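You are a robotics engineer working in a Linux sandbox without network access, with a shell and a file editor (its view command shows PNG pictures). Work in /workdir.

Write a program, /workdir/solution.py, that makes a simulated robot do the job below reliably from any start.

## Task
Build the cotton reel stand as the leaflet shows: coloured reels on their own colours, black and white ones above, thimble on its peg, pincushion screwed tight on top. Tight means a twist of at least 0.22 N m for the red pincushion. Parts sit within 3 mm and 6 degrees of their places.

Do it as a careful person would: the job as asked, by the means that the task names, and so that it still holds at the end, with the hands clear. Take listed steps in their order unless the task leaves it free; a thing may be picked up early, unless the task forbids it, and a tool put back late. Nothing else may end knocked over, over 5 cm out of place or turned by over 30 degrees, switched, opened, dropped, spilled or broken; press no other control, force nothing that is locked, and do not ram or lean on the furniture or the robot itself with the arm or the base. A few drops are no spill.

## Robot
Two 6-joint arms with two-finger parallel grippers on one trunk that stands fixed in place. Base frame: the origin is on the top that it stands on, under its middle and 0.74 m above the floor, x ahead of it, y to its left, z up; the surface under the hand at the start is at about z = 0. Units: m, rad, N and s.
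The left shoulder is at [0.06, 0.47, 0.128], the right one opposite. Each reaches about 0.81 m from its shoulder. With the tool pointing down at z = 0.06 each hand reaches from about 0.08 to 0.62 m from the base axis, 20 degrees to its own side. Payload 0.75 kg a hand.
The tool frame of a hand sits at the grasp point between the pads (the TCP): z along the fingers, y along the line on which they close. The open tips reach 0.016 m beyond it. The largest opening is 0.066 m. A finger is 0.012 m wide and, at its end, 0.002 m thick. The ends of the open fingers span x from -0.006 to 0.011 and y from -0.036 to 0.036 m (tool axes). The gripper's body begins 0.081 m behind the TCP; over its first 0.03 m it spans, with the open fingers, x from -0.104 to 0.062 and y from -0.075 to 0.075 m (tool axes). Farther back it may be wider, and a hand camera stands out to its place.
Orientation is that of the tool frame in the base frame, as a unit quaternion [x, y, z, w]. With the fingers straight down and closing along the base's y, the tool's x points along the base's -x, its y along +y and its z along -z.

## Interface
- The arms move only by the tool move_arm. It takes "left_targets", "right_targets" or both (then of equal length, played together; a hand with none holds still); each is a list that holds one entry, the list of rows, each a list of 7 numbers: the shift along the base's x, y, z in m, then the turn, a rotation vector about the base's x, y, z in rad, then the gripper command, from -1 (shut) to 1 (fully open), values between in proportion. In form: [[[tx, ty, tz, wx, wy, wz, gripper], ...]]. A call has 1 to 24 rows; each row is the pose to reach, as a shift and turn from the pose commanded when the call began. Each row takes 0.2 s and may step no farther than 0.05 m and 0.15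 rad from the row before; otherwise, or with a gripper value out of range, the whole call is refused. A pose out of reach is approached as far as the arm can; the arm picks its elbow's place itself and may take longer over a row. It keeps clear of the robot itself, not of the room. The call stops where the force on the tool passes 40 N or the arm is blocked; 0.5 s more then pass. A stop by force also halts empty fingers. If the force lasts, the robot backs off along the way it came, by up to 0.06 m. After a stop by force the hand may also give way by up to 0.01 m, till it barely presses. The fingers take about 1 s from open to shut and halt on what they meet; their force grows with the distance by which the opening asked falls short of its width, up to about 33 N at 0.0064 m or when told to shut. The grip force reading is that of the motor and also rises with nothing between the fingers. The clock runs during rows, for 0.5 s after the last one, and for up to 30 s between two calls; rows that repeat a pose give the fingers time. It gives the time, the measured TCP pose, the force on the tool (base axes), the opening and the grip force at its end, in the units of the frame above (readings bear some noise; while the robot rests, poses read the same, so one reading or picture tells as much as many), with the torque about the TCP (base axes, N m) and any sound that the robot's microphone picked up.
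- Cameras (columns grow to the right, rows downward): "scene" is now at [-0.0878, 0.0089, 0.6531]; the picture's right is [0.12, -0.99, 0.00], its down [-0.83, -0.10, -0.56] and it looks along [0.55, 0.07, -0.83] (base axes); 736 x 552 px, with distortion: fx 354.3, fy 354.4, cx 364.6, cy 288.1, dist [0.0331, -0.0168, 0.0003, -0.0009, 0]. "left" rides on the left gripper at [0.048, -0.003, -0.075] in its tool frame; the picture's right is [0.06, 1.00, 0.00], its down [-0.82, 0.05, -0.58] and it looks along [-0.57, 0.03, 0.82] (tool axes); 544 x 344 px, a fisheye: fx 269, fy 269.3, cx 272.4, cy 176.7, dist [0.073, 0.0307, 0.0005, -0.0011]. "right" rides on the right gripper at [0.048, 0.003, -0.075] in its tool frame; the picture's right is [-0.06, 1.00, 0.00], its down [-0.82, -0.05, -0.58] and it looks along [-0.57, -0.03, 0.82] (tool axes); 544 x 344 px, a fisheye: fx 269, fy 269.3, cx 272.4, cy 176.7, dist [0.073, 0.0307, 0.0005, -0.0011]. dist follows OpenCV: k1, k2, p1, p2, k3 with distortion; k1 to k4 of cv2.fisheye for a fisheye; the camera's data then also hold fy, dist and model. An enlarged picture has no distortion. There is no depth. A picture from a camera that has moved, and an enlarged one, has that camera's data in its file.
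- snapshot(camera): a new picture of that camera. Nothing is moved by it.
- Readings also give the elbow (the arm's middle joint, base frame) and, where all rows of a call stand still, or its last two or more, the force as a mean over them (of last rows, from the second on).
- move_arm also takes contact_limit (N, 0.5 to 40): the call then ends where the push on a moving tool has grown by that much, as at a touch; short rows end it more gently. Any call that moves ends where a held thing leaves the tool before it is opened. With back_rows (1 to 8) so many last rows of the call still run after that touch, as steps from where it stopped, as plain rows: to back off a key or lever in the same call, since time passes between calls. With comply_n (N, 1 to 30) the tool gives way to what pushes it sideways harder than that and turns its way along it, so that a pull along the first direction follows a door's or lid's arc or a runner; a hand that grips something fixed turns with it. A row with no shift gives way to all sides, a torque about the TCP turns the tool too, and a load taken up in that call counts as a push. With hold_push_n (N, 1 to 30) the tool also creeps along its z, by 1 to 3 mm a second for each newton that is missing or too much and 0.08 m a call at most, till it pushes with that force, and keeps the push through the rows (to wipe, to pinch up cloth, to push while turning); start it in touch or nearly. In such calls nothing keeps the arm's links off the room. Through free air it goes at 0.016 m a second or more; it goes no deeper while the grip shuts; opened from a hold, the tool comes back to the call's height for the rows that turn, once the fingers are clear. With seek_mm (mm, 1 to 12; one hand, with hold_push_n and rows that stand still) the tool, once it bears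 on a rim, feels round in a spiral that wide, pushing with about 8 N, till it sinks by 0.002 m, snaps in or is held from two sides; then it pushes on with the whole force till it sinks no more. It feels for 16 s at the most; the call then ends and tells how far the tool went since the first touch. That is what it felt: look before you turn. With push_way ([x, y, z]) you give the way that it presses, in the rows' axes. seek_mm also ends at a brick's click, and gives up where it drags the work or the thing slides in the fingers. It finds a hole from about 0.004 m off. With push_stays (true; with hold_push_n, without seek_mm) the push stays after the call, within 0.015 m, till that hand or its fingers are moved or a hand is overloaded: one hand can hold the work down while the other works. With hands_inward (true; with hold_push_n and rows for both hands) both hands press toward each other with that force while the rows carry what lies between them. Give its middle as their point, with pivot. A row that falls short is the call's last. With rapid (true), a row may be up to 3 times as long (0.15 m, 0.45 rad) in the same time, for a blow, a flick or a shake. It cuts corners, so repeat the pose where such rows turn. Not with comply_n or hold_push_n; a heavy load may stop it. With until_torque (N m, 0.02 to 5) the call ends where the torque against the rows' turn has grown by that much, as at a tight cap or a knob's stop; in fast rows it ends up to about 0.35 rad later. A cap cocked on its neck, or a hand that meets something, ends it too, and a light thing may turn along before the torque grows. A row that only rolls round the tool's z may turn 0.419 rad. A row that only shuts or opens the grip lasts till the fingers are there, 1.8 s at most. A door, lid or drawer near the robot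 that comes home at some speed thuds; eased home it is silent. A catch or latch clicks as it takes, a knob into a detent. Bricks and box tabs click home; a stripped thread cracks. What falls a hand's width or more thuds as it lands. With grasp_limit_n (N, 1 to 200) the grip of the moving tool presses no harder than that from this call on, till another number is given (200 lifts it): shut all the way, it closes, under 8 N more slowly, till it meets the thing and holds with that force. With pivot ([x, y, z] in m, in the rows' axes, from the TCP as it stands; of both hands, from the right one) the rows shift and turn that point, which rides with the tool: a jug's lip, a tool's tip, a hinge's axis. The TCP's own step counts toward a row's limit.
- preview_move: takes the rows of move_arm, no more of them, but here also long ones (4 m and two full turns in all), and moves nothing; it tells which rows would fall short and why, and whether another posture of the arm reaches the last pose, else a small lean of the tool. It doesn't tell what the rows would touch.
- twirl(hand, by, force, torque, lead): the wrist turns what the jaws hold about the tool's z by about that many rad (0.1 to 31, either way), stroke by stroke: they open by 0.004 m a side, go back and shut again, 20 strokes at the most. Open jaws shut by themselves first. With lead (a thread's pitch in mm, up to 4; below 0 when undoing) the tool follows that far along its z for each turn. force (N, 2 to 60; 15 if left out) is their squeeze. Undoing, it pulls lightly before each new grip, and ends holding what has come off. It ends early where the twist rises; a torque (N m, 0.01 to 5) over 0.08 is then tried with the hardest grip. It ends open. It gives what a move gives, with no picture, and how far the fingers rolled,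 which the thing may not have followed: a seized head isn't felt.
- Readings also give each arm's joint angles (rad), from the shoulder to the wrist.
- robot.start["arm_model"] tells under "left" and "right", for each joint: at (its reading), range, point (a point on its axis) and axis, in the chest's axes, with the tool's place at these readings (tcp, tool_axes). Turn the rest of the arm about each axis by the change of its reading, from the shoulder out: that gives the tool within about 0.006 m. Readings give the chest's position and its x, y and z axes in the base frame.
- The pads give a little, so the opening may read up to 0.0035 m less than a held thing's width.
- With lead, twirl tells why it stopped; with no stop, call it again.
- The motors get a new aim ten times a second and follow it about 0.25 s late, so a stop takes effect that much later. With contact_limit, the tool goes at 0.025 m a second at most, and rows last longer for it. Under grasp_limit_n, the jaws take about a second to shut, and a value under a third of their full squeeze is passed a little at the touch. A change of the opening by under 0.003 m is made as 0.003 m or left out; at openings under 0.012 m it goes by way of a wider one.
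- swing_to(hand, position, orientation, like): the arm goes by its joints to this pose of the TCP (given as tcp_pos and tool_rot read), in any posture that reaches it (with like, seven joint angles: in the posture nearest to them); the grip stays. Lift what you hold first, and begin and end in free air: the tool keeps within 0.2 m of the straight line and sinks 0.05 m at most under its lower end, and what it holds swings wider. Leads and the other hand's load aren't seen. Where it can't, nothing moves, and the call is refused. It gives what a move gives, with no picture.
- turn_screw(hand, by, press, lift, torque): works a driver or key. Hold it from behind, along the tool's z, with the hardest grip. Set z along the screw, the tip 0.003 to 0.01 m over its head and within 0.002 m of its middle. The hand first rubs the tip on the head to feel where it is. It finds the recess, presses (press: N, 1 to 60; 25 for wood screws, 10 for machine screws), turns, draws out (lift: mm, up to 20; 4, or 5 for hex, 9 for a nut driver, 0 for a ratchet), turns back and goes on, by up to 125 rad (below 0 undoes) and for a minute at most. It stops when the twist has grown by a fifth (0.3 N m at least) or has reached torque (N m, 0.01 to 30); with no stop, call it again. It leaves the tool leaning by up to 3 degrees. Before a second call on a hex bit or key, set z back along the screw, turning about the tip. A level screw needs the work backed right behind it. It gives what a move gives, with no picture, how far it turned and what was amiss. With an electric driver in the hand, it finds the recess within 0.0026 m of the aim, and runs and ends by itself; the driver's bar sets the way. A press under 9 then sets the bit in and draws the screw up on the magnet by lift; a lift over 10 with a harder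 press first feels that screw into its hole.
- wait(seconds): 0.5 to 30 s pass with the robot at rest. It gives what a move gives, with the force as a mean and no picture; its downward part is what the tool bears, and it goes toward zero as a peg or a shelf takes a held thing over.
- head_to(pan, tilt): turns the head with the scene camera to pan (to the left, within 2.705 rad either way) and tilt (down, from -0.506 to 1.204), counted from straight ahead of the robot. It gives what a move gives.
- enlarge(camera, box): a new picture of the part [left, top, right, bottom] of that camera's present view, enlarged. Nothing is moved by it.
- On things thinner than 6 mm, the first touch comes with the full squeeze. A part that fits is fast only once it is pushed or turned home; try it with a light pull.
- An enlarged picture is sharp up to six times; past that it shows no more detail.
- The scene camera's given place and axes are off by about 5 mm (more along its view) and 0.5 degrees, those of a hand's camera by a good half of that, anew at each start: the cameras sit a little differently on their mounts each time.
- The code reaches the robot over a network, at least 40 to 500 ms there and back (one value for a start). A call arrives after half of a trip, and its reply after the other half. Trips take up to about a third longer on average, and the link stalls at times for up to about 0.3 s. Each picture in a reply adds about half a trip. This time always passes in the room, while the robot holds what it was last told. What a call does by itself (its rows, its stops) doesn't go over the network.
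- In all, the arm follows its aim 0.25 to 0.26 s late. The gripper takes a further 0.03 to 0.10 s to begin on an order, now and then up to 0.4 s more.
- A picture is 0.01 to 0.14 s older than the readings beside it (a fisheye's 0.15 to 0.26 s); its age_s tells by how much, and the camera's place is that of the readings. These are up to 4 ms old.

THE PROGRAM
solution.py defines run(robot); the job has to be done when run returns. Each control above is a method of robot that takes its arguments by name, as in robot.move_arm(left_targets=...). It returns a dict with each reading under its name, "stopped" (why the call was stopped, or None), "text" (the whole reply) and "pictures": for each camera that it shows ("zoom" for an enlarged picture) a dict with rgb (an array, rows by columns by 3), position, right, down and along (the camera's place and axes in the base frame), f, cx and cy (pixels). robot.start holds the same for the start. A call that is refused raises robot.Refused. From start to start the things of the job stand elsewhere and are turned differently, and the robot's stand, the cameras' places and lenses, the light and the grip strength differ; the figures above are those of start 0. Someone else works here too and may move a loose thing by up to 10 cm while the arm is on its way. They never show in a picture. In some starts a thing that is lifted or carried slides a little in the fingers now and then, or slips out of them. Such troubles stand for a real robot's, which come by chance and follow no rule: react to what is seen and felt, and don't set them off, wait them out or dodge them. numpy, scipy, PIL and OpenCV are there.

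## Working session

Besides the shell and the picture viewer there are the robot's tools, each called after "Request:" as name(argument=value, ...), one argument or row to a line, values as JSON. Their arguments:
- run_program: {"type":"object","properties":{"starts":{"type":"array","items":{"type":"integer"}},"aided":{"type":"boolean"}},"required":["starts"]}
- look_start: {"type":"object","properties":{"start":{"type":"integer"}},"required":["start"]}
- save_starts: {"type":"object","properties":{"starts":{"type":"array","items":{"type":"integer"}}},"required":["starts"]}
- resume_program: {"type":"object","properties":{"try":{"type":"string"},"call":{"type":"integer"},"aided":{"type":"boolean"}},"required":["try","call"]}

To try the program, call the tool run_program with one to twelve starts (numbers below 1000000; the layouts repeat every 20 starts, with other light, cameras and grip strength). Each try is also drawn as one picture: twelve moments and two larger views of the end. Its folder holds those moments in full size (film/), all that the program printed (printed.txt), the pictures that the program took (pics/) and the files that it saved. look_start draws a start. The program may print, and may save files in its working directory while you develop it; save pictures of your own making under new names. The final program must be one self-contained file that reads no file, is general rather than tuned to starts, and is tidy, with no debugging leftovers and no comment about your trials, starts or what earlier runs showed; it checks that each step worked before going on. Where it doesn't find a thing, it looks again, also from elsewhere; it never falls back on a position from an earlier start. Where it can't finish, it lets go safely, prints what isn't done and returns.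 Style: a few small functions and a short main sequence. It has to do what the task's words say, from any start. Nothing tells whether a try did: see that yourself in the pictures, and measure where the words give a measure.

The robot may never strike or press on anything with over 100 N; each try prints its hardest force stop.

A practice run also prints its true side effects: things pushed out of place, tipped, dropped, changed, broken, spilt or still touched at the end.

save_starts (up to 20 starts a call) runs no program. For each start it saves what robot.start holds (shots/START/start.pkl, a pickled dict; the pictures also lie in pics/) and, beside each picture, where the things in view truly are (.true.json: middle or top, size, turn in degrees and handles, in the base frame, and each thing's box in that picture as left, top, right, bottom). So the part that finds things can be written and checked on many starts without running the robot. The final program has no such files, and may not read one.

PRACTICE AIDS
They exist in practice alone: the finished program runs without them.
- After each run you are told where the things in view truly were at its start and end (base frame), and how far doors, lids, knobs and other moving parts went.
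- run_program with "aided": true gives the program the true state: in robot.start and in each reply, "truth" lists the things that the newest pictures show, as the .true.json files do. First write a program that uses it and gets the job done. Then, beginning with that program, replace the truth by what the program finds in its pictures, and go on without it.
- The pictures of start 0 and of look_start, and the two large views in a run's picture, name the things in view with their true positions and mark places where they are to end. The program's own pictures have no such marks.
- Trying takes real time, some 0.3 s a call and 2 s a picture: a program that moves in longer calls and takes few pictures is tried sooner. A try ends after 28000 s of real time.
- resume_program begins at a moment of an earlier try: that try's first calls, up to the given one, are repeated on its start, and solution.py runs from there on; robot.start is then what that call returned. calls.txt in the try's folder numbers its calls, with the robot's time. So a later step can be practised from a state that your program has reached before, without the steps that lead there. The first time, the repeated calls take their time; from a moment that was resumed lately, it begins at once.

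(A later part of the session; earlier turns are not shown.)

```bash
cd /workdir/dev; cat vis.py kin.py parts.py
```

```text
from functools import cached_property

import cv2
import numpy as np
from scipy.optimize import linear_sum_assignment
from scipy.spatial.transform import Rotation

UP = np.array([0.0, 0.0, 1.0])


# ---------------------------------------------------------------- poses

def turned(vector):
    return cv2.Rodrigues(np.array(vector, float))[0]


def pose(position=(0, 0, 0), turn=(0, 0, 0)):
    """A 4x4 pose from a position and a rotation vector or matrix."""
    T = np.eye(4)
    T[:3, :3] = turn if np.ndim(turn) == 2 else turned(turn)
    T[:3, 3] = position
    return T


def inverse(T):
    return pose(-T[:3, :3].T @ T[:3, 3], T[:3, :3].T)


def apply(T, points):
    return np.asarray(points) @ T[:3, :3].T + T[:3, 3]


def nudged(T, twist):
    """T shifted by twist[:3] and turned about its own origin by twist[3:]."""
    return pose(T[:3, 3] + twist[:3], turned(twist[3:]) @ T[:3, :3])


def gap(T, start):
    """The twist that nudges start into T."""
    turn = Rotation.from_matrix(T[:3, :3] @ start[:3, :3].T).as_rotvec()
    return np.r_[T[:3, 3] - start[:3, 3], turn]


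def raised(T, height):
    return pose(UP * height) @ T


def flat(T, height=None):
    """The nearest upright pose."""
    yaw = np.arctan2(T[1, 0] - T[0, 1], T[0, 0] + T[1, 1])
    return pose([*T[:2, 3], T[2, 3] if height is None else height], UP * yaw)


def unit(v):
    return v / (np.linalg.norm(v, axis=-1, keepdims=True) + 1e-12)


# ---------------------------------------------------------------- pictures

class View:
    """A picture and its camera; eye is the camera's pose, which may be corrected later."""

    def __init__(self, picture):
        self.data = picture
        axes = np.array([picture['right'], picture['down'], picture['along']], float).T
        self.read = pose(picture['position'], Rotation.from_matrix(axes).as_matrix())
        self.eye = self.read.copy()
        self.rgb = cv2.GaussianBlur(picture['rgb'].astype(np.float32), (0, 0), 0.8)
        self.size = np.array(self.rgb.shape[1::-1])
        self.covers = []

    def pixels(self, points):
        d, local = self.data, apply(inverse(self.eye), points)
        xy = local[..., :2] / np.maximum(local[..., 2:], 1e-3)
        r = np.linalg.norm(xy, axis=-1, keepdims=True) + 1e-9
        if d.get('model') == 'fisheye':
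            a = np.arctan(r)
            xy = xy / r * a * np.polyval([*d['dist'][::-1], 1], a * a)
        elif d.get('model') == 'radial':
            xy = xy * np.polyval([*d['dist'][1::-1], 1], np.minimum(r * r, 2))
        return xy * [d['f'], d.get('fy', d['f'])] + [d['cx'] - 0.5, d['cy'] - 0.5]

    def colours(self, pixels):
        flat = pixels.reshape(len(pixels), -1, 2).astype(np.float32)
        found = cv2.remap(self.rgb, flat, None, cv2.INTER_LINEAR, borderMode=cv2.BORDER_REPLICATE)
        return found.reshape(pixels.shape[:-1] + (3,))

    def shows(self, pixels):
        inside = ((pixels > 3) & (pixels < self.size - 4)).all(axis=-1)
        for hull in self.covers:
            edge = np.roll(hull, -1, axis=0) - hull
            offset = pixels[..., None, :] - hull
            inside &= (edge[:, 0] * offset[..., 1] < edge[:, 1] * offset[..., 0]).any(axis=-1)
        return inside


def tone(rgb):
    """Log colour with the brightness played down, so that steps hardly depend on the light."""
    level = np.log(np.asarray(rgb, np.float32) + 12)
    return 1.5 * level - 1.1 * level.mean(axis=-1, keepdims=True)


# ---------------------------------------------------------------- shapes

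class Shape:
    """Edges to look for (with the colours inside and outside of each) and cylinders that hide things."""

    def __init__(self):
        self.edges, self.sides, self.solids, self.square = [], [], [], False

    def add(self, points, inward, inside, outside):
        step = np.zeros(3) if outside is None else unit(tone(inside) - tone(outside))
        along = unit(np.gradient(points, axis=0))
        self.edges.append(np.hstack(np.broadcast_arrays(points, along, inward, step)))

    def ring(self, r, z, inside=None, outside=None, at=(0, 0), count=36):
        angle = np.arange(-1, count + 1) * 2 * np.pi / count
        out = np.c_[np.cos(angle), np.sin(angle), 0 * angle]
        self.add(r * out + [*at, z], -out, inside, outside)
        self.edges[-1] = self.edges[-1][1:-1]

    def line(self, start, end, inward, inside=None, outside=None, count=8):
        self.add(np.linspace(start, end, count), np.array(inward, float), inside, outside)

    def side(self, low, high, inside=None, outside=None, at=(0, 0), count=8):
        """The outline of a cone between (radius, height) low and high."""
        step = np.zeros(3) if outside is None else unit(tone(inside) - tone(outside))
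        slope = (high[0] - low[0]) / (high[1] - low[1])
        self.sides += [[*at, r, z, slope, sign, *step] for r, z in np.linspace(low, high, count) for sign in (-1, 1)]

    def solid(self, r, low, high, at=(0, 0)):
        self.solids.append([*at, r, low, high])

    def include(self, other, T):
        """Add the edges and cylinders of another shape, standing upright at pose T."""
        R, lift = T[:3, :3], T[2, 3]
        self.edges += [np.c_[apply(T, e[:, :3]), e[:, 3:6] @ R.T, e[:, 6:9] @ R.T, e[:, 9:]] for e in other.edges]
        self.sides += [[*apply(T, [x, y, 0])[:2], r, z + lift, *rest] for x, y, r, z, *rest in other.sides]
        self.solids += [[*apply(T, [x, y, 0])[:2], r, low + lift, high + lift] for x, y, r, low, high in other.solids]

    def outline(self, eye):
        """Rows of point, tangent, inward direction and colour step, as seen from eye."""
        rows = list(self.edges)
        if self.sides:
            table = np.array(self.sides)
            x, y, r, z, slope, sign = table[:, :6].T
            touch = (r - slope * (z - eye[2])) / np.hypot(eye[0] - x, eye[1] - y)
            angle = np.arctan2(eye[1] - y, eye[0] - x) + sign * np.arccos(np.clip(touch, -1, 1))
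            out = np.c_[np.cos(angle), np.sin(angle), 0 * angle]
            rows.append(np.c_[np.c_[x, y, z] + r[:, None] * out, unit(UP + slope[:, None] * out), -out, table[:, 6:]])
        return np.vstack(rows)

    def hides(self, points, eye, swell=0.0):
        if not self.solids:
            return np.zeros(len(points), bool)
        x, y, r, low, high = np.array(self.solids).T[..., None]
        way = eye - points + 1e-9
        dx, dy = points[:, 0] - x, points[:, 1] - y
        ends = np.sort([(low - swell - points[:, 2]) / way[:, 2], (high + swell - points[:, 2]) / way[:, 2]], axis=0)
        t = np.clip(-(dx * way[:, 0] + dy * way[:, 1]) / (way[:, 0] ** 2 + way[:, 1] ** 2 + 1e-12),
                    np.maximum(ends[0], 0), ends[1])
        crossed = np.hypot(dx + t * way[:, 0], dy + t * way[:, 1]) < r + swell
        return (crossed & (ends[1] > 0) & (ends[0] < 1)).any(axis=0)


class Thing:
    """A shape at a pose."""

    def __init__(self, kind, T):
        self.kind, self.pose = kind, T

    def hides(self, points, view):
        back = inverse(self.pose)
        return self.kind.hides(apply(back, points), apply(back, view.eye[:3, 3]), 0.001)

    def posts(self):
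        """Upright cylinders that contain it, as rows of x, y, radius and top."""
        x, y, r, low, high = np.array(self.kind.solids).T
        lean = np.linalg.norm(self.pose[:2, 2])
        levels = np.linspace(high, low, 1 if lean < 0.1 else 4)
        return np.vstack([np.insert(apply(self.pose, np.c_[x, y, z]) + np.outer(lean * r, UP), 2, r, axis=1) for z in levels])


# ---------------------------------------------------------------- fitting shapes to pictures

def visible_edges(view, shape, T, blockers=()):
    """Points, pixels, outward normals and colour steps of the edges that the view can show."""
    eye = apply(inverse(T), view.eye[:3, 3])
    rows = shape.outline(eye)
    points = apply(T, rows[:, :3])
    pixels = view.pixels(points)
    keep = view.shows(pixels) & ~shape.hides(rows[:, :3], eye, -0.0002)
    for other in blockers:
        keep &= ~other.hides(points, view)
    along = unit(view.pixels(apply(T, rows[:, :3] + 1e-4 * rows[:, 3:6])) - pixels)
    normals = along[:, ::-1] * [1, -1]
    inward = view.pixels(apply(T, rows[:, :3] + 1e-4 * rows[:, 6:9])) - pixels
    normals *= np.where((normals * inward).sum(axis=1) > 0, -1, 1)[:, None]
    return points[keep], pixels[keep], normals[keep], rows[keep, 9:], keep


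def edge_match(inner, outer, steps):
    """0 to 1: how much a pair of tones looks like the edge that is looked for."""
    change = inner - outer
    size = np.linalg.norm(change, axis=-1) + 1e-6
    agree = np.where(steps.any(axis=-1), (change * steps).sum(axis=-1) / size, 0.6)
    return size ** 2 / (size ** 2 + 0.12 ** 2) * np.clip(0.25 + 0.9 * agree, 0, 1) ** 1.5


def edge_offsets(view, pixels, normals, steps, spread):
    """For each edge point, how far along its normal the likeliest edge lies, and how good that is."""
    reach = int(2.5 * spread) + 3
    s = np.arange(-reach, reach + 1)
    strip = view.colours(pixels[:, None] + s[:, None] * normals[:, None])
    tones = tone(strip)
    slope = np.linalg.norm(strip[:, 2:] - strip[:, :-2], axis=-1)
    before, here, after = slope[:, :-2], slope[:, 1:-1], slope[:, 2:]
    good = edge_match(tones[:, :-4], tones[:, 4:], steps[:, None]) * ((here >= before) & (here > after))
    good *= 0.6 + 0.4 * here / (here.max(axis=1, keepdims=True) + 1e-6)
    place = s[2:-2] + 0.5 * (before - after) / np.minimum(before - 2 * here + after, -1e-6)
    best = np.arange(len(good)), np.argmax(good * np.exp(-0.5 * (s[2:-2] / spread) ** 2), axis=1)
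    return np.where(good[best] > 0, place[best], 0), good[best]


def refine(view, shape, T, prior, weight, blockers=(), spreads=(5, 4, 3, 2.5, 2, 1.5, 1.5, 1.5)):
    """Pull pose T onto the picture's edges. Gives the pose, its score and the edges' information matrix."""
    score, information = 0.0, np.zeros((6, 6))
    for spread in spreads:
        points, pixels, normals, steps, _ = visible_edges(view, shape, T, blockers)
        if len(points) < 12:
            return T, 0.0, np.zeros((6, 6))
        offsets, good = edge_offsets(view, pixels, normals, steps, spread)
        moved = view.pixels(points[:, None] + 1e-5 * np.eye(3)) - pixels[:, None]
        pull = (moved * normals[:, None]).sum(axis=-1) / 1e-5
        J = np.c_[pull, np.cross(points - T[:3, 3], pull)]
        twist = np.zeros(6)
        for _ in range(3):
            w = good / (1 + ((offsets - J @ twist) / (0.6 * spread)) ** 2) ** 2 / spread ** 2
            information = J.T @ (J * w[:, None])
            twist = np.linalg.solve(information + weight, J.T @ (w * offsets) + weight @ gap(prior, T))
        T = nudged(T, twist)
        score = np.sum(good * np.exp(-0.5 * ((offsets - J @ twist) / 1.2) ** 2)) / (len(good) + 10)
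    return T, score, information


def coarse_shifts(view, shape, T, reach, blockers=(), count=3):
    """The few shifts of the whole outline, within reach pixels, that match the picture best."""
    _, pixels, normals, steps, _ = visible_edges(view, shape, T, blockers)
    if len(pixels) < 12:
        return []
    some = slice(None, None, len(pixels) // 130 + 1)
    pixels, normals, steps = pixels[some, None], normals[some, None], steps[some, None]
    stride = max(1.5, reach / 20)
    line = np.arange(-reach, reach + stride, stride)
    shifts = np.stack(np.meshgrid(line, line), axis=-1).reshape(-1, 2)
    inner, outer = (tone(view.colours(pixels + shifts + k * (1 + stride) * normals)) for k in (-1, 1))
    scores = edge_match(inner, outer, steps).mean(axis=0).reshape(len(line), -1).astype(np.float32)
    peaks = np.flatnonzero(scores == cv2.dilate(scores, np.ones((5, 5))))
    return shifts[peaks[np.argsort(-scores.ravel()[peaks])[:count]]]


def locate(view, shape, prior, spread, reach, blockers=()):
    """Find a shape near its expected pose. spread: the prior's deviations; reach: search radius in metres."""
    weight = np.diag(1 / np.square(spread))
    middle = apply(prior, shape.outline(np.ones(3))[:, :3].mean(axis=0))
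    scale = apply(inverse(view.eye), middle)[2] / view.data['f']
    shifts = [np.zeros(2), *coarse_shifts(view, shape, prior, reach / scale, blockers)]
    yaws = [0, -spread[5], spread[5]] if shape.square else [0]
    starts = [nudged(prior, np.r_[view.eye[:3, :2] @ shift * scale, 0, 0, yaw]) for shift in shifts for yaw in yaws]
    return max((refine(view, shape, T, prior, weight, blockers) for T in starts), key=lambda fit: fit[1])
from vis import *


# ---------------------------------------------------------------- kinematics

JOINTS = [0, 1, 3, 4, 5, 6]


def cross_matrix(v):
    return np.array([[0, -v[2], v[1]], [v[2], 0, -v[0]], [-v[1], v[0], 0]])


class Chain:
    """An arm's kinematics, from the robot's own model."""

    def __init__(self, start, hand):
        model, chest = start['arm_model'][hand], np.array(start['chest position'])
        self.home = np.array(model['at'])[JOINTS]
        self.limits = np.array(model['range'])[JOINTS]
        self.points = np.array(model['point'])[JOINTS] + chest
        self.axes = unit(np.array(model['axis'])[JOINTS])
        self.tool = pose(model['tcp'] + chest, Rotation.from_matrix(np.transpose(model['tool_axes'])).as_matrix())
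        upright, (_, self.shoulder, elbow, _, wrist, _), axes = self.links(np.zeros(6))
        self.lengths = np.linalg.norm([elbow - self.shoulder, wrist - elbow, upright[:3, 3] - wrist], axis=1)
        self.crook, self.sense = np.arctan2(*(elbow - self.shoulder)[::2]), np.sign(axes[0, 2])

    def links(self, q):
        """The tool's pose, and each joint's place and axis."""
        R, shift, points, axes = np.eye(3), np.zeros(3), np.zeros((6, 3)), np.zeros((6, 3))
        for j, angle in enumerate(q - self.home):
            points[j], axes[j] = R @ self.points[j] + shift, R @ self.axes[j]
            R = R @ turned(self.axes[j] * angle)
            shift = points[j] - R @ self.points[j]
        return pose(shift, R) @ self.tool, points, axes

    def forward(self, q):
        return self.links(q)[0]

    def solve(self, T):
        """The joint angles, elbow up, that bring the tool to pose T or else nearest to it."""
        upper, fore, hand = self.lengths
        x, y, z = T[:3, 3] - hand * T[:3, 2] - self.shoulder
        bend = np.arccos(np.clip((x * x + y * y + z * z - upper ** 2 - fore ** 2) / (2 * upper * fore), -1, 1))
        lean = np.arctan2(np.hypot(x, y), z) - np.arctan2(fore * np.sin(bend), upper + fore * np.cos(bend))
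        waist = np.arctan2(y, x)
        M = (turned(UP * waist) @ turned([0, lean + bend, 0])).T @ T[:3, :3]
        waist, roll, spin = self.sense * np.array([waist, np.arctan2(M[1, 2], M[0, 2]), np.arctan2(M[2, 1], -M[2, 0])])
        return np.array([waist, lean - self.crook, bend + self.crook, roll, np.arccos(np.clip(M[2, 2], -1, 1)), spin])

    def jacobian(self, q, about=None):
        T, points, axes = self.links(q)
        return np.c_[np.cross(axes, (T[:3, 3] if about is None else about) - points), axes].T


class Calibration:
    """Kalman filter for the errors of a camera's mount and of the arm that carries it, if any."""

    def __init__(self, chain=None):
        self.chain = chain
        mount, joints, sag, base = [0.003] * 3 + [0.007] * 3, [0.02] * 3 + [0.05] * 3, [0.02] * 3, [0.008, 0.008, 0.001]
        self.cover = np.diag(np.square(mount + joints + sag + base if chain else [0.006] * 3 + [0.01] * 3))
        self.state = np.zeros(len(self.cover))

    def sag_terms(self, q):
        """How the hand's weight bends the shoulder, elbow and wrist."""
        T = self.chain.forward(q)
        return np.diag(self.chain.jacobian(q, apply(T, [0, 0, -0.15]))[2])[:, [1, 2, 4]]

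    def offsets(self, q):
        return self.state[6:12] + self.sag_terms(q) @ self.state[12:15]

    def correction(self, q):
        """Turns a pose as it is read into the true one."""
        return pose(self.state[15:]) @ self.chain.forward(q + self.offsets(q)) @ inverse(self.chain.forward(q))

    def eye(self, view):
        eye = view.read @ pose(self.state[:3], self.state[3:6])
        return self.correction(view.joints) @ eye if self.chain else eye

    def slopes(self, view, about):
        R, none = view.eye[:3, :3], np.zeros((3, 3))
        mount = np.block([[R, cross_matrix(view.eye[:3, 3] - about) @ R], [none, R]])
        if not self.chain:
            return mount
        J = self.chain.jacobian(view.joints + self.offsets(view.joints), about)
        return np.c_[mount, J, J @ self.sag_terms(view.joints), np.eye(6, 3)]

    def noise(self, view, about):
        lever = np.block([[np.eye(3), cross_matrix(view.eye[:3, 3] - about)], [np.zeros((3, 3)), np.eye(3)]])
        return lever @ np.diag(np.square([0.0003] * 3 + [0.001] * 3)) @ lever.T

    def update(self, view, seen, known, information):
        """Take in that a thing known to be at one pose was seen at another."""
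        found, before, about = known @ inverse(seen) @ view.eye, self.state, known[:3, 3]
        noise = np.linalg.inv(information + 1e-2 * np.eye(6)) + self.noise(view, about)
        for _ in range(3):
            H = self.slopes(view, about)
            gain = self.cover @ H.T @ np.linalg.inv(H @ self.cover @ H.T + noise)
            miss = gap(found @ inverse(view.eye) @ known, known)
            self.state = before + gain @ (miss + H @ (self.state - before))
            view.eye = self.eye(view)
        self.cover = self.cover - gain @ H @ self.cover
from kin import *


# ---------------------------------------------------------------- the kit

WOOD, RIM, PALE, PAPER = (165, 130, 85), (205, 165, 110), (215, 190, 135), (205, 200, 185)
MAHOGANY, CHERRY, HOLE, BRASS = (105, 58, 48), (155, 88, 48), (40, 22, 14), (120, 75, 25)
GOLD, SILVER, STEEL, CRIMSON, CUP = (225, 185, 80), (200, 200, 200), (135, 125, 118), (140, 30, 55), (95, 60, 30)
THREADS = {'yellow': (223, 195, 60), 'green': (80, 155, 65), 'teal': (58, 180, 165), 'blue': (62, 87, 177),
           'purple': (140, 77, 166), 'pink': (224, 152, 170), 'red': (210, 55, 57), 'orange': (223, 130, 60),
           'white': (227, 222, 215), 'black': (60, 58, 56)}
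SPOTS = {colour: 0.074 * np.array([np.cos(k * np.pi / 4), np.sin(k * np.pi / 4)])
         for k, colour in enumerate(list(THREADS)[:8])}
TIER_PEGS = [(0.026, 0.026), (-0.026, 0.026), (-0.026, -0.026), (0.026, -0.026)]
THIMBLE_PEG = (0, -0.12)
FOOT_TOP, PEG_TOP, ROD_TOP = 0.022, 0.054, 0.174


class Kind(Shape):
    """A sort of thing. face: radius and height of its clearest circle; grip: the height at which it is held;
    pad: where that point then lies in the tool frame."""

    def __init__(self, name, colour, radius, height, face=None, grip=0.0):
        super().__init__()
        self.name, self.colour, self.radius, self.height, self.face, self.grip = name, colour, radius, height, face, grip
        self.width, self.flips, self.rests, self.pad = 2 * radius, False, [pose()], np.array([0.004, 0, 0.008])

    def coloured(self, r, z, spread):
        """Say where its colour shows best and how much that varies."""
        angle = np.arange(12) * np.pi / 6
        self.patch, self.colour_spread = np.c_[r * np.cos(angle), r * np.sin(angle), np.full(12, z)], spread

    def topples(self, flips):
        """Say that it can lie on its side, and whether its two ends are alike."""
        self.flips = flips
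        self.rests.append(pose([-self.height / 2, 0, self.width / 2], [0, np.pi / 2, 0]))

    @cached_property
    def turns(self):
        """The turns that leave it as it is."""
        spins = [pose(turn=UP * spin) for spin in np.radians(range(0, 360, 90 if self.square else 15))]
        return spins + [pose(UP * self.height, [0, np.pi, 0]) @ spin for spin in spins if self.flips]

    def outline(self, eye):
        if not self.flips or eye[2] > self.height / 2:
            return super().outline(eye)
        rows = super().outline(eye * [1, 1, -1] + UP * self.height) * ([1, 1, -1] * 3 + [1, 1, 1])
        rows[:, 2] += self.height
        return rows


def make_foot():
    foot = Kind('foot', MAHOGANY, 0.1, PEG_TOP)
    for colour, at in SPOTS.items():
        foot.ring(0.0184, FOOT_TOP, THREADS[colour], MAHOGANY, at, 28)
        foot.side((0.003, 0.025), (0.003, 0.046), at=at, count=4)
        foot.solid(0.003, 0, PEG_TOP - 0.002, at)
    foot.side((0.003, 0.155), (0.003, 0.171), count=8)
    foot.solid(0.098, 0, FOOT_TOP - 0.0005)
    foot.solid(0.0056, 0, 0.149)
    foot.solid(0.003, 0, ROD_TOP)
    foot.solid(0.024, 0, 0.02, THIMBLE_PEG)
    foot.solid(0.006, 0, 0.038, THIMBLE_PEG)
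    return foot


def make_reel(colour):
    label = np.array(THREADS[colour])
    reel = Kind(colour + ' reel', label, 0.016, 0.042, (0.0138, 0.042), 0.024)
    reel.coloured(0.009, 0.042, 0.2)
    reel.ring(0.0138, 0.042, label, RIM)
    reel.ring(0.0158, 0.042, RIM, WOOD)
    reel.ring(0.0042, 0.042, RIM if colour == 'black' else HOLE, label, count=16)
    reel.ring(0.0158, 0.0388, RIM, 0.6 * label)
    reel.ring(0.015, 0.0032, 0.6 * label, RIM)
    reel.side((0.015, 0.007), (0.015, 0.034), 0.6 * label, WOOD, count=10)
    reel.solid(0.0158, 0.0388, 0.042)
    reel.solid(0.015, 0, 0.042)
    reel.solid(0.0158, 0, 0.0032)
    reel.topples(flips=True)
    return reel


def make_pillar(name, height):
    pillar = Kind(name, MAHOGANY, 0.0135, height, (0.0062, height), height - 0.015)
    pillar.coloured(0.006, height / 3, 0.5)
    pillar.ring(0.00615, height, HOLE, MAHOGANY, count=24)
    pillar.ring(0.0134, height)
    pillar.ring(0.0134, 0, MAHOGANY, WOOD)
    for low, high in (((0.0134, 0.01), (0.0134, 0.09)), ((0.011, 0.3), (0.0131, 0.45)), ((0.0131, 0.47), (0.0131, 0.53)),
                      ((0.0131, 0.55), (0.011, 0.7)), ((0.0134, 0.91), (0.0134, 0.99))):
        pillar.side(np.multiply(low, (1, height)), np.multiply(high, (1, height)), MAHOGANY, WOOD, count=4)
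    for r, low, high in ((0.0134, 0, 0.1), (0.0105, 0, 1), (0.0128, 0.42, 0.58), (0.0134, 0.9, 1)):
        pillar.solid(r, low * height, high * height)
    pillar.topples(flips=True)
    return pillar


def make_tier():
    tier = Kind('tier', CHERRY, 0.056, 0.04, (0.0553, 0.0085), 0.021)
    tier.width, tier.square = 0.027, True
    tier.coloured(0.045, 0.008, 0.5)
    tier.ring(0.0553, 0.0085, count=60)
    tier.ring(0.0133, 0.0237, count=30)
    tier.side((0.0134, 0.01), (0.0134, 0.022), count=5)
    tier.solid(0.0133, 0, 0.0237)
    tier.solid(0.0555, 0, 0.008)
    corners = np.c_[np.sign(TIER_PEGS) * 0.00426, np.full(4, 0.024)]
    for at, a, b in zip(TIER_PEGS, corners, np.roll(corners, 1, axis=0)):
        tier.line(0.85 * a + 0.15 * b, 0.15 * a + 0.85 * b, unit(-(a + b) * [1, 1, 0]), HOLE, CHERRY, 5)
        tier.side((0.003, 0.011), (0.003, 0.034), BRASS, CHERRY, at)
        tier.solid(0.003, 0, 0.038, at)
    return tier


def make_washer():
    washer = Kind('washer', GOLD, 0.017, 0.01, (0.016, 0.01), 0.0105)
    washer.coloured(0.01, 0.01, 0.5)
    washer.ring(0.0035, 0.01, HOLE, GOLD, count=24)
    washer.ring(0.016, 0.01, count=48)
    washer.ring(0.017, 0.001, BRASS, WOOD)
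    washer.solid(0.017, 0.001, 0.009)
    washer.topples(flips=True)
    return washer


def make_thimble():
    thimble = Kind('thimble', SILVER, 0.0095, 0.024, (0.006, 0.024), 0.0115)
    thimble.width, thimble.pad[2] = 0.018, 0.0115
    thimble.coloured(0.003, 0.024, 0.35)
    thimble.ring(0.006, 0.024, SILVER, STEEL)
    thimble.side((0.009, 0.005), (0.0082, 0.018), STEEL, WOOD, count=4)
    thimble.solid(0.0085, 0, 0.02)
    thimble.solid(0.006, 0, 0.024)
    thimble.topples(flips=False)
    return thimble


def make_cushion():
    cushion = Kind('pincushion', CRIMSON, 0.024, 0.042, (0.024, 0.024), 0.017)
    cushion.pad[0] = 0
    cushion.coloured(0.012, 0.034, 0.3)
    cushion.ring(0.024, 0.02, CRIMSON, CUP, count=48)
    cushion.ring(0.024, 0.009, CUP, WOOD)
    cushion.side((0.024, 0.011), (0.024, 0.018), CUP, WOOD, count=3)
    angles = np.linspace(0.1, 1.2, 10)
    dome = np.c_[0.024 * np.cos(angles), 0.02 + 0.022 * np.sin(angles)]
    for low, high in zip(dome, dome[1:]):
        cushion.side(low, (low + high) / 2, CRIMSON, WOOD, count=2)
        cushion.solid(high[0] - 0.001, 0.02, high[1])
    cushion.solid(0.024, 0.009, 0.02)
    cushion.solid(0.012, 0, 0.01)
    cushion.topples(flips=False)
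    return cushion


def make_leaflet():
    leaflet = Kind('leaflet', PAPER, 0.1, 0.26)
    corners = np.array([[0, 0.211, 0.003], [0, -0.211, 0.003], [0.152, -0.211, 0.264], [0.152, 0.211, 0.264]])
    for a, b in zip(corners, np.roll(corners, 1, axis=0)):
        leaflet.line(a, b, unit(corners.mean(axis=0) - (a + b) / 2), PAPER, WOOD, 30)
    for z in np.arange(0.03, 0.28, 0.035):
        for y in np.linspace(-0.18, 0.18, 10):
            leaflet.solid(0.04, 0, z, (0.58 * z + 0.03, y))
    return leaflet


FOOT, LEAFLET, TIER, WASHER = make_foot(), make_leaflet(), make_tier(), make_washer()
THIMBLE, CUSHION = make_thimble(), make_cushion()
LONG_PILLAR, SHORT_PILLAR = make_pillar('long pillar', 0.068), make_pillar('short pillar', 0.04)
REELS = {colour: make_reel(colour) for colour in THREADS}


class Step:
    """A part's seat on the foot or tier, and how far the peg or rod that it goes over rises above that."""

    def __init__(self, kind, at, height, tip, base=FOOT):
        self.kind, self.seat, self.rise, self.base = kind, pose([*at, height]), tip - height, base


STEPS = [Step(THIMBLE, THIMBLE_PEG, FOOT_TOP, 0.038), Step(LONG_PILLAR, (0, 0), FOOT_TOP, ROD_TOP),
         *[Step(REELS[colour], at, FOOT_TOP, PEG_TOP) for colour, at in SPOTS.items()],
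         Step(TIER, (0, 0), 0.09, ROD_TOP), Step(SHORT_PILLAR, (0, 0), 0.114, ROD_TOP),
         *[Step(REELS[colour], at, 0.008, 0.04, TIER) for colour, at in zip(['black', 'white'] * 2, TIER_PEGS)],
         Step(WASHER, (0, 0), 0.154, ROD_TOP), Step(CUSHION, (0, 0), 0.164, ROD_TOP)]
```

```bash
cd /workdir/dev; cat survey.py arm.py plan.py
```

```text
from parts import *
from devlog import *


# ---------------------------------------------------------------- the table from above

MAP_STEP, MAP_CORNER, MAP_SIZE = 0.0008, np.array([0.8, 0.62]), (1550, 1130)


class Overview(View):
    """Enlargements of one camera, merged into the picture that it would take looking straight down."""

    def __init__(self, tiles):
        place = np.array(tiles[0]['position'])
        cy, cx = (MAP_CORNER - place[:2]) / MAP_STEP
        picture = dict(position=place, right=[0, -1, 0], down=[-1, 0, 0], along=[0, 0, -1], f=place[2] / MAP_STEP,
                       cx=cx, cy=cy, rgb=np.zeros(MAP_SIZE[::-1] + (3,), np.uint8))
        corners = np.array([[0.2, -0.2, 0], [0.2, 0.2, 0], [0.5, 0.2, 0], [0.5, -0.2, 0]])
        goal = View(picture).pixels(corners).astype(np.float32)
        for tile in tiles:
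            warp = cv2.getPerspectiveTransform(View(tile).pixels(corners).astype(np.float32), goal)
            cv2.warpPerspective(np.asarray(tile['rgb']), warp, MAP_SIZE, picture['rgb'], borderMode=cv2.BORDER_TRANSPARENT)
        super().__init__(picture)
        gain = WOOD / np.median(self.rgb[400:900:5, 300:1250:5], axis=(0, 1))
        self.rgb *= gain
        self.tones, self.ceiling = tone(self.rgb), 255 * gain
        gx, gy = (cv2.Sobel(self.tones, cv2.CV_32F, *order, scale=1 / 4) for order in ((1, 0), (0, 1)))
        xx, yy, xy = (gx * gx).sum(axis=2), (gy * gy).sum(axis=2), (gx * gy).sum(axis=2)
        self.grain = np.array([xx - yy, 2 * xy]) / (xx + yy + 0.06 ** 2)

    def point(self, pixels, height=0.0):
        """Where the rays through these pixels meet a level plane."""
        d, eye = self.data, self.eye[:3, 3]
        rays = np.insert((np.asarray(pixels) + 0.5 - [d['cx'], d['cy']]) / d['f'], 2, 1, axis=-1) @ self.eye[:3, :3].T
        return eye + rays * (height - eye[2]) / rays[..., 2:]

    def in_pixels(self, length, height):
        return length * self.data['f'] / (self.eye[2, 3] - height)

    def circles(self, radius, height, count=40):
        """The middles of the clearest level circles of this size."""
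        r = self.in_pixels(radius, height)
        y, x = np.mgrid[-int(r + 5):int(r + 6), -int(r + 5):int(r + 6)]
        ring, angle = np.exp(-0.5 * (np.hypot(x, y) - r) ** 2), 2 * np.arctan2(y, x)
        strength = sum(cv2.filter2D(grain, -1, ring * wave(angle)) for grain, wave in zip(self.grain, (np.cos, np.sin)))
        return self.point(strongest(strength, count), height)

    def changes(self, before, count=40):
        """The pixels where something other than the table shows that didn't before, the clearest first."""
        new = np.minimum(*(np.linalg.norm(self.tones - other, axis=2) for other in (before.tones, tone(WOOD))))
        return strongest(cv2.GaussianBlur(np.minimum(new, 0.3), (0, 0), 9), count)


def strongest(picture, count):
    peaks = np.argwhere(picture == cv2.dilate(picture, np.ones((15, 15))))
    return peaks[np.argsort(-picture[tuple(peaks.T)])[:count], ::-1]


def colour_miss(view, kind, T):
    """How far the colour that shows at pose T is from the kind's own, in any likely light; 1 is still usual."""
    standing = T[2, 2] > 0.9
    patch = kind.patch if standing else np.outer(np.linspace(0.35, 0.65, 9) * kind.height, UP)
    seen = np.median(view.colours(view.pixels(apply(T, patch))), axis=0)
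    light, glare = np.mgrid[0.7 if standing else 0.5:1.45:0.1, 0:50:10].reshape(2, -1, 1)
    expected = np.minimum(light * kind.colour + glare - 8, view.ceiling)
    unusual = 0.3 * abs(light - 1) + glare / 600
    return np.linalg.norm(np.c_[tone(expected) - tone(seen), unusual], axis=1).min() / kind.colour_spread


def find_foot(view, shape):
    """The foot with whatever is on it, by its ring of colours."""
    small = cv2.resize(view.tones, None, fx=0.25, fy=0.25, interpolation=cv2.INTER_AREA)
    likes = {colour: cv2.GaussianBlur(np.exp(-np.sum((small - tone(THREADS[colour])) ** 2, axis=2) / 0.15), (0, 0), 3)
             for colour in SPOTS}
    best, guess, scale = -1, None, view.in_pixels(0.25, FOOT_TOP)
    for angle in np.radians(np.arange(0, 360, 6)):
        total = sum(np.roll(likes[colour], np.round(scale * turned(UP * angle)[:2, :2] @ at).astype(int), (0, 1))
                    for colour, at in SPOTS.items())
        _, peak, _, pixel = cv2.minMaxLoc(total)
        if peak > best:
            best, guess = peak, pose(view.point(np.multiply(pixel, 4) + 1.5, FOOT_TOP) * [1, 1, 0], UP * angle)
    return locate(view, shape, guess, [0.02, 0.02, 0.01, 0.02, 0.02, 0.08], 0.03)


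def find_leaflet(view):
    """The leaflet, by the near corners of a large patch of paper."""
    paper = ((view.rgb[..., 2] > 0.75 * view.rgb[..., 0]) & (view.rgb.min(axis=2) > 100)).astype(np.uint8)
    paper = cv2.morphologyEx(paper, cv2.MORPH_CLOSE, np.ones((9, 9)))
    cv2.fillPoly(paper, cv2.findContours(paper, cv2.RETR_EXTERNAL, cv2.CHAIN_APPROX_SIMPLE)[0], 1)
    paper = cv2.morphologyEx(paper, cv2.MORPH_OPEN, np.ones((55, 55)))
    fits = []
    for outline in cv2.findContours(paper, cv2.RETR_EXTERNAL, cv2.CHAIN_APPROX_SIMPLE)[0]:
        points = view.point(outline[:, 0])
        left, right = (points[np.argmax(points @ [-1, side, 0])] for side in (1, -1))
        guess = pose((left + right) / 2, UP * np.arctan2(right[0] - left[0], left[1] - right[1]))
        fits.append(locate(view, LEAFLET, guess, [0.02, 0.02, 0.002, 0.005, 0.005, 0.08], 0.04))
    T, score, _ = max(fits, key=lambda fit: fit[1], default=(None, 0, None))
    return [Thing(LEAFLET, T)] if score > 0.25 else []


def upright_fits(view, kind, middles, known):
    """Scores and poses of the kind standing under each of these circles."""
    weight = np.diag(1 / np.square([0.005, 0.005, 0.001, 0.003, 0.003, 0.2]))
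    for middle in middles:
        miss = colour_miss(view, kind, pose(middle * [1, 1, 0]))
        if miss < 2 and not any(other.hides(middle[None], view)[0] for other in known):
            for yaw in np.radians(range(0, 90, 15 if kind.square else 90)):
                guess = pose(middle * [1, 1, 0], UP * yaw)
                T, score, _ = refine(view, kind, guess, guess, weight, known, (3, 2, 1.5, 1.5, 1.5))
                yield score * np.exp(-0.3 * miss ** 2), T


def lying_fits(view, kind, pixels):
    """Scores and poses of the kind lying at each of these pixels."""
    for rest in kind.rests[1:]:
        for middle in view.point(pixels, rest[2, 3]):
            for yaw in np.radians(range(0, 180 if kind.flips else 360, 20)):
                guess = pose(middle * [1, 1, 0], UP * yaw) @ rest
                T, score, _ = locate(view, kind, guess, [0.01, 0.01, 0.001, 0.02, 0.02, 0.2], 0.012)
                yield score * np.exp(-0.15 * colour_miss(view, kind, T) ** 2), T


def share_out(view, kinds, fits):
    """The best score and thing for each of the kinds, where each spot of the picture is given out once."""
    spots, scores, poses = [], np.zeros((len(kinds), 2000)), {}
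    for row, kind in enumerate(kinds):
        for score, T in fits[kind]:
            if score > 0.2:
                spots.append(view.pixels(apply(T, UP * kind.height / 2)))
                column = np.argmax(np.linalg.norm(np.array(spots) - spots[-1], axis=1) < 20) % 2000
                if score > scores[row, column]:
                    scores[row, column], poses[row, column] = score, T
    return [(scores[pair], Thing(kinds[pair[0]], poses[pair])) for pair in zip(*linear_sum_assignment(-scores)) if pair in poses]


def find_parts(view, kinds, known, before=None):
    """One thing for each of the kinds, as far as they show. Toppled ones are looked for where the picture has changed."""
    circles = {face: view.circles(*face) for face in {kind.face for kind in kinds}}
    fits = {kind: list(upright_fits(view, kind, circles[kind.face], known)) for kind in set(kinds)}
    sure = [thing for score, thing in share_out(view, kinds, fits) if score > 0.42]
    doubted = {kind for kind in kinds if kinds.count(kind) > sum(thing.kind is kind for thing in sure)}
    if before and doubted:
        pixels = view.changes(before)
        taken = np.any([thing.hides(view.point(pixels), view) for thing in known + sure], axis=0)
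        for kind in doubted:
            fits[kind] += lying_fits(view, kind, pixels[~taken][:len(doubted) + 3])
    found = share_out(view, kinds, fits)
    log('found', *['%s%s %.2f' % (t.kind.name[:3], '' if t.pose[2, 2] > .9 else '(LYING)', s) for s, t in found]) # dev
    return [thing for _, thing in found]
from survey import *


# ---------------------------------------------------------------- the arms

WIDEST = 0.066
FINGER_CORNERS = np.array([[0.0105, -0.0005, 0.016], [-0.001, -0.0005, 0.016], [0.0105, 0.003, 0.016],
                           [-0.006, -0.001, -0.055], [0.02, 0.02, -0.034], [0, 0.03, -0.055], [0.022, 0.06, -0.04]])


class Trouble(Exception):
    """A step didn't go as planned."""


class Friction:
    """Kalman filter for how far each joint trails its aim: a bias, and some play against the way it last moved."""

    def __init__(self, chain):
        self.chain = chain
        play = np.array([0.0025, 0.011, 0.005, 0.0015, 0.0025, 0.0015])
        self.state, self.cover = np.r_[np.zeros(6), play], np.diag(np.r_[np.full(6, 0.015), 0.25 * play] ** 2)

    def slopes(self, q, way):
        reach = np.linalg.norm((self.chain.forward(q)[:3, 3] - self.chain.shoulder)[:2])
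        return np.c_[np.eye(6), np.diag(way * [1, 0.2 + 1.9 * reach, 1, 1, 1, 1])]

    def lead(self, q, way):
        return self.slopes(q, way) @ self.state

    def update(self, start, q, way, lead, moved):
        spread = np.linalg.pinv(self.chain.jacobian(q)) * np.repeat([0.0004, 0.002], 3)
        wobble = spread @ spread.T * min(abs(q - start).max() / 0.01, 1)
        self.cover[:6, :6] += wobble + np.eye(6) * (0.0006 + 0.01 * min(abs(q - start).max(), 1)) ** 2
        H, noise = self.slopes(q, way), wobble / 2 + np.diag(np.where(moved, 0.0007, 1) ** 2)
        gain = self.cover @ H.T @ np.linalg.inv(H @ self.cover @ H.T + noise)
        self.state = self.state + gain @ (lead - H @ self.state)
        self.cover = self.cover - gain @ H @ self.cover


class Arm:
    """Moves an arm in true poses, making up for its calibration and for the friction of its joints."""

    def __init__(self, robot, hand):
        self.robot, self.hand, self.chain = robot, hand, Chain(robot.start, hand)
        self.calibration = Calibration(self.chain)
        self.take(robot.start)
        self.aim, self.opening, self.load, self.parked = self.joints, WIDEST, None, False
        self.friction, self.way = Friction(self.chain), np.zeros(6)
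        self.low = np.maximum(self.chain.limits[:, 0] + 0.12, [-2.2, -2, 0.5, -2.2, 0.25, -4])
        self.high = np.minimum(self.chain.limits[:, 1] - 0.1, [2.2, 2, 4, 2.2, 4, 4])

    def take(self, reply):
        coarse = np.array(reply[self.hand + '_joint angles'])[JOINTS]
        miss = reply[self.hand + '_tcp_pos'] - self.chain.forward(coarse)[:3, 3]
        self.joints = coarse + np.linalg.pinv(self.chain.jacobian(coarse)[:3]) @ miss
        self.width, self.reply = reply[self.hand + '_gripper_width'], reply

    def tool(self, q=None):
        q = self.joints if q is None else q
        return self.calibration.correction(q) @ self.chain.forward(q)

    def joints_for(self, T):
        q, ideal = self.posture(T), self.chain.solve(T)
        for _ in range(2):
            q = q + (ideal - self.chain.solve(self.tool(q)) + np.pi) % (2 * np.pi) - np.pi
        return q

    def posture(self, T):
        """A quick estimate of joints_for, good enough for planning."""
        state = self.calibration.state
        return self.chain.solve(pose(T[:3, 3] - state[15:], T[:3, :3])) - state[6:12]

    def allows(self, q):
        return bool(np.all((q >= self.low) & (q <= self.high)))

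    def body(self, q, spheres):
        """The given spheres of the hand and some along the forearm, in the base frame, at a posture."""
        state = self.calibration.state
        T, points, _ = self.chain.links(q + state[6:12])
        middles = np.r_[apply(T, spheres[:, :3]), np.linspace(points[2], points[4], 8)] + state[15:]
        return np.c_[middles, np.r_[spheres[:, 3], np.full(8, 0.04)]]

    def send(self, aims, **options):
        """Play joint aims as rows; after a stop, the robot's aim is set anew where the arm is."""
        for first in range(0, len(aims), 20):
            start, some = self.chain.forward(self.aim), aims[first:first + 20]
            rows = [[*gap(self.chain.forward(q), start).tolist(), 2 * self.opening / WIDEST - 1] for q in some]
            reply = self.robot.move_arm(**{self.hand + '_targets': [rows]}, **options)
            self.take(reply)
            self.aim = some[-1]
            if reply['stopped']:
                self.aim = self.joints + self.friction.lead(self.joints, 0 * self.way)
                self.friction.cover[:6, :6] += np.eye(6) * 0.01 ** 2
                raise Trouble(f"the {self.hand} arm was stopped: {reply['stopped']}")

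    def follow(self, goals, pace=1.0, free=True):
        """Go through joint postures. In free air, learn how far each joint trails its aim."""
        aims, q, start, way = [self.aim], self.joints, self.joints, self.way
        for goal in goals:
            moves = abs(goal - q) > 0.0007
            way, q = np.where(moves, np.sign(goal - q), way), np.where(moves, goal, q)
            aim = np.where(moves, goal + self.friction.lead(goal, way), aims[-1])
            steps = [gap(self.chain.forward(a + (aim - aims[-1]) / 4), self.chain.forward(a))
                     for a in np.linspace(aims[-1], aim, 4, endpoint=False)]
            size = 4 * (np.linalg.norm(np.reshape(steps, (4, 2, 3)), axis=2) / [0.045, 0.135]).max() / pace
            aims += list(np.linspace(aims[-1], aim, int(size) + 2)[1:])
        self.send(aims[1:] + aims[-1:])
        if free:
            self.friction.update(start, self.joints, way, self.aim - self.joints, q != start)
        self.way = way

    def line(self, T, step=0.02, free=True):
        """Go straight to pose T, gently at both ends."""
        start = self.tool()
        twist = gap(T, start)
        length = max(np.linalg.norm(twist[:3]), 0.2 * np.linalg.norm(twist[3:]), 1e-6)
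        marks = np.linspace(0.001, length - 0.002, int(length / step) + 2) if length > 0.005 else []
        self.follow([self.joints_for(nudged(start, twist * s / length)) for s in [*marks, length]], free=free)

    def settle(self, T, point, within):
        """Shift sideways, by the light joints, till a point that rides with the tool is where pose T would have it."""
        for _ in range(4):
            now = apply(self.tool(), point)
            miss = (apply(T, point) - now)[:2]
            if np.linalg.norm(miss) < within:
                break
            share = np.array([0.4, 0, 0, 1, 1, 0])
            self.follow([self.joints + share * (np.linalg.pinv(self.chain.jacobian(self.joints, now)[:2] * share, 0.1) @ miss)])

    def grip(self, opening, **options):
        self.opening = float(min(opening, WIDEST))
        self.send([self.aim], **options)

    def look(self):
        """A calibrated picture from the hand's camera, with the fingers masked."""
        view = View(self.robot.snapshot(camera=self.hand)['pictures'][self.hand])
        view.joints = self.joints
        view.eye = self.calibration.eye(view)
        for side in (-1, 1):
            corners = apply(self.tool(), (FINGER_CORNERS + [0, self.width / 2, 0]) * [1, side, 1])
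            view.covers.append(cv2.convexHull(view.pixels(corners).astype(np.float32))[:, 0])
        return view


def pointing(position, yaw, pitch):
    """A tool pose with the fingers down, leaning by pitch so that they point toward yaw."""
    return pose(position, turned(UP * yaw) @ turned([0, np.pi - pitch, 0]))
from arm import *


# ---------------------------------------------------------------- planning

ROOM_TO_GRIP, ROOM_TO_LET_GO = 0.016, 0.008


def hand_spheres(opening, load=None):
    """The hand, and a thing that it holds, as rows of x, y, z and radius in the tool frame."""
    rows = [[0.048, 0, -0.078, 0.02], [-0.05, 0, -0.11, 0.026], [-0.08, 0, -0.11, 0.026]]
    rows += [[0, 0, z, 0.042] for z in (-0.14, -0.17, -0.2)]
    rows += [[x, y, -0.102, 0.024] for x in (-0.012, 0.012) for y in np.linspace(-0.057, 0.057, 7)]
    for z in (0.013, 0.007, 0, -0.008, -0.018, -0.03, -0.045, -0.062):
        r, back, front = (np.interp(-z, [-0.016, 0.034, 0.055], sizes)
                          for sizes in ([0.0015, 0.01, 0.015], [-0.001, -0.005, -0.01], [0.0105, 0.02, 0.022]))
        rows += [[x, side * (opening / 2 + r), z, r] for x in (back + r, front - r) for side in (-1, 1)]
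    if load:
        r, height = load.kind.radius, load.kind.height
        angle = np.arange(0, 2 * np.pi, 0.008 / r)
        rims = [[f * r * np.cos(a), f * r * np.sin(a), z] for a in angle for f, z in ((1, 0), (0.5, 0), (1, height))]
        rows += [[*point, 0] for point in apply(load.pose, rims)]
    return np.array(rows)


def spheres_of(arm):
    return hand_spheres(arm.width if arm.load else arm.opening, arm.load)


def clearance(spheres, posts):
    """How far the spheres stay from the posts and the table."""
    aside = np.hypot(spheres[:, :1] - posts[:, 0], spheres[:, 1:2] - posts[:, 1]) - posts[:, 2]
    above = spheres[:, 2:3] - posts[:, 3]
    away = np.where((aside > 0) & (above > 0), np.hypot(aside, above), np.maximum(aside, above))
    return min((away.min(axis=1) - spheres[:, 3]).min(), 4 * (spheres[:, 2] - spheres[:, 3]).min())


def holding(kind, pitch):
    """The pose of a part in the tool frame when it is gripped at this pitch."""
    return pose(kind.pad) @ inverse(pointing(UP * kind.grip, 0, pitch))


def backed_off(T, distance=0.075):
    return nudged(T, np.r_[distance * unit(UP - T[:3, 2]), 0, 0, 0])


def best_turn(arm, kind, place, held, posts, rise=None):
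    """The merit and pose of the best of the part's equal turns at a place; rise is given for putting it down."""
    spheres = hand_spheres(kind.width + (ROOM_TO_LET_GO if rise else ROOM_TO_GRIP))
    best, back = (-np.inf, None), inverse(held)
    for part in place @ kind.turns:
        T = part @ back
        if T[2, 2] > -0.55 or abs(T[2, 1]) > 0.14:
            continue
        postures = [arm.posture(there) for there in (T, raised(T, rise) if rise else backed_off(T))]
        if all(map(arm.allows, postures)) and abs(postures[1] - postures[0]).max() < 1.2:
            room = min(clearance(arm.body(q, spheres), posts) for q in postures)
            q = postures[0]
            merit = min(room, 0.007) + 0.1 * min(room, 0.025) - 0.0015 * abs(q[3]) - 0.001 * abs(q[5])
            merit -= 0.006 * max(0.9 - postures[1][2], 0)
            if room > 0.002 and merit > best[0]:
                best = merit, part
    return best


def grips(arms, kind, place, posts, pitches, rise=None):
    """The merits of all arms and pitches with which a part can be taken from, or put on, a place."""
    options = {(arm, pitch): best_turn(arm, kind, place, holding(kind, np.radians(pitch)), posts, rise)[0]
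               for arm in arms for pitch in pitches}
    return {key: merit - 0.0001 * abs(key[1] - pitches[0]) for key, merit in options.items() if merit > -np.inf}


def lifted(arm, q, height, reach):
    """A posture with the tool at least that high and the wrist at most that far from the shoulder."""
    T = arm.tool(q)
    T[2, 3] = max(T[2, 3], height)
    wrist = apply(T, [0, 0, -arm.chain.lengths[2]]) - arm.chain.shoulder
    out, limit = np.hypot(*wrist[:2]), np.sqrt(max(reach ** 2 - wrist[2] ** 2, 0.02))
    T[:2, 3] += wrist[:2] * (np.clip(out, 0.14, limit) / out - 1)
    return np.clip(arm.posture(T), arm.low, arm.high)


def route(arm, goal, posts, margin=0.02):
    """Postures that lead to the goal posture clear of everything, as low as that allows."""
    spheres, start = spheres_of(arm), arm.joints
    ends = [(arm.chain.forward(q)[:3, 3], clearance(arm.body(q, spheres), posts) - 0.002) for q in (start, goal)]

    def spare(way, least):
        """The share of the wanted clearance that a way keeps, which is less near tight ends."""
        share = 1
        for a, b in zip([start, *way], [*way, goal]):
            for q in np.linspace(a, b, int(abs(b - a).max() / 0.04) + 2)[1:]:
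                at = arm.chain.forward(q)[:3, 3]
                wanted = min(margin, *(room + 0.2 * np.linalg.norm(at - end) for end, room in ends))
                share = min(share, 1 + (clearance(arm.body(q, spheres), posts) - wanted) / max(wanted, 0.004))
                if share <= least:
                    return share
        return share

    plain = [np.array([lifted(arm, q, height, limit) for q, limit in ((start, 0.585), ((start + goal) / 2, reach), (goal, 0.585))])
             for height in (0, 0.13, 0.17, 0.21, 0.25, 0.29, 0.33) for reach in (0.585, 0.45, 0.35)]
    best, share, chance = None, -np.inf, np.random.default_rng(0)
    for turn in range(400):
        way = plain[turn] if turn < len(plain) else np.clip(best + chance.normal(0, 0.2, (3, 6)) * (chance.random((3, 6)) < 0.3), arm.low, arm.high)
        found = spare(way, share)
        if found > share:
            best, share = way, found
        if share > 0.9:
            break
    if turn >= len(plain): log(' route', turn, share) # dev
    if share < 0.3:
        raise Trouble(f'there is no clear way for the {arm.hand} arm')
    return [*best, goal]
```

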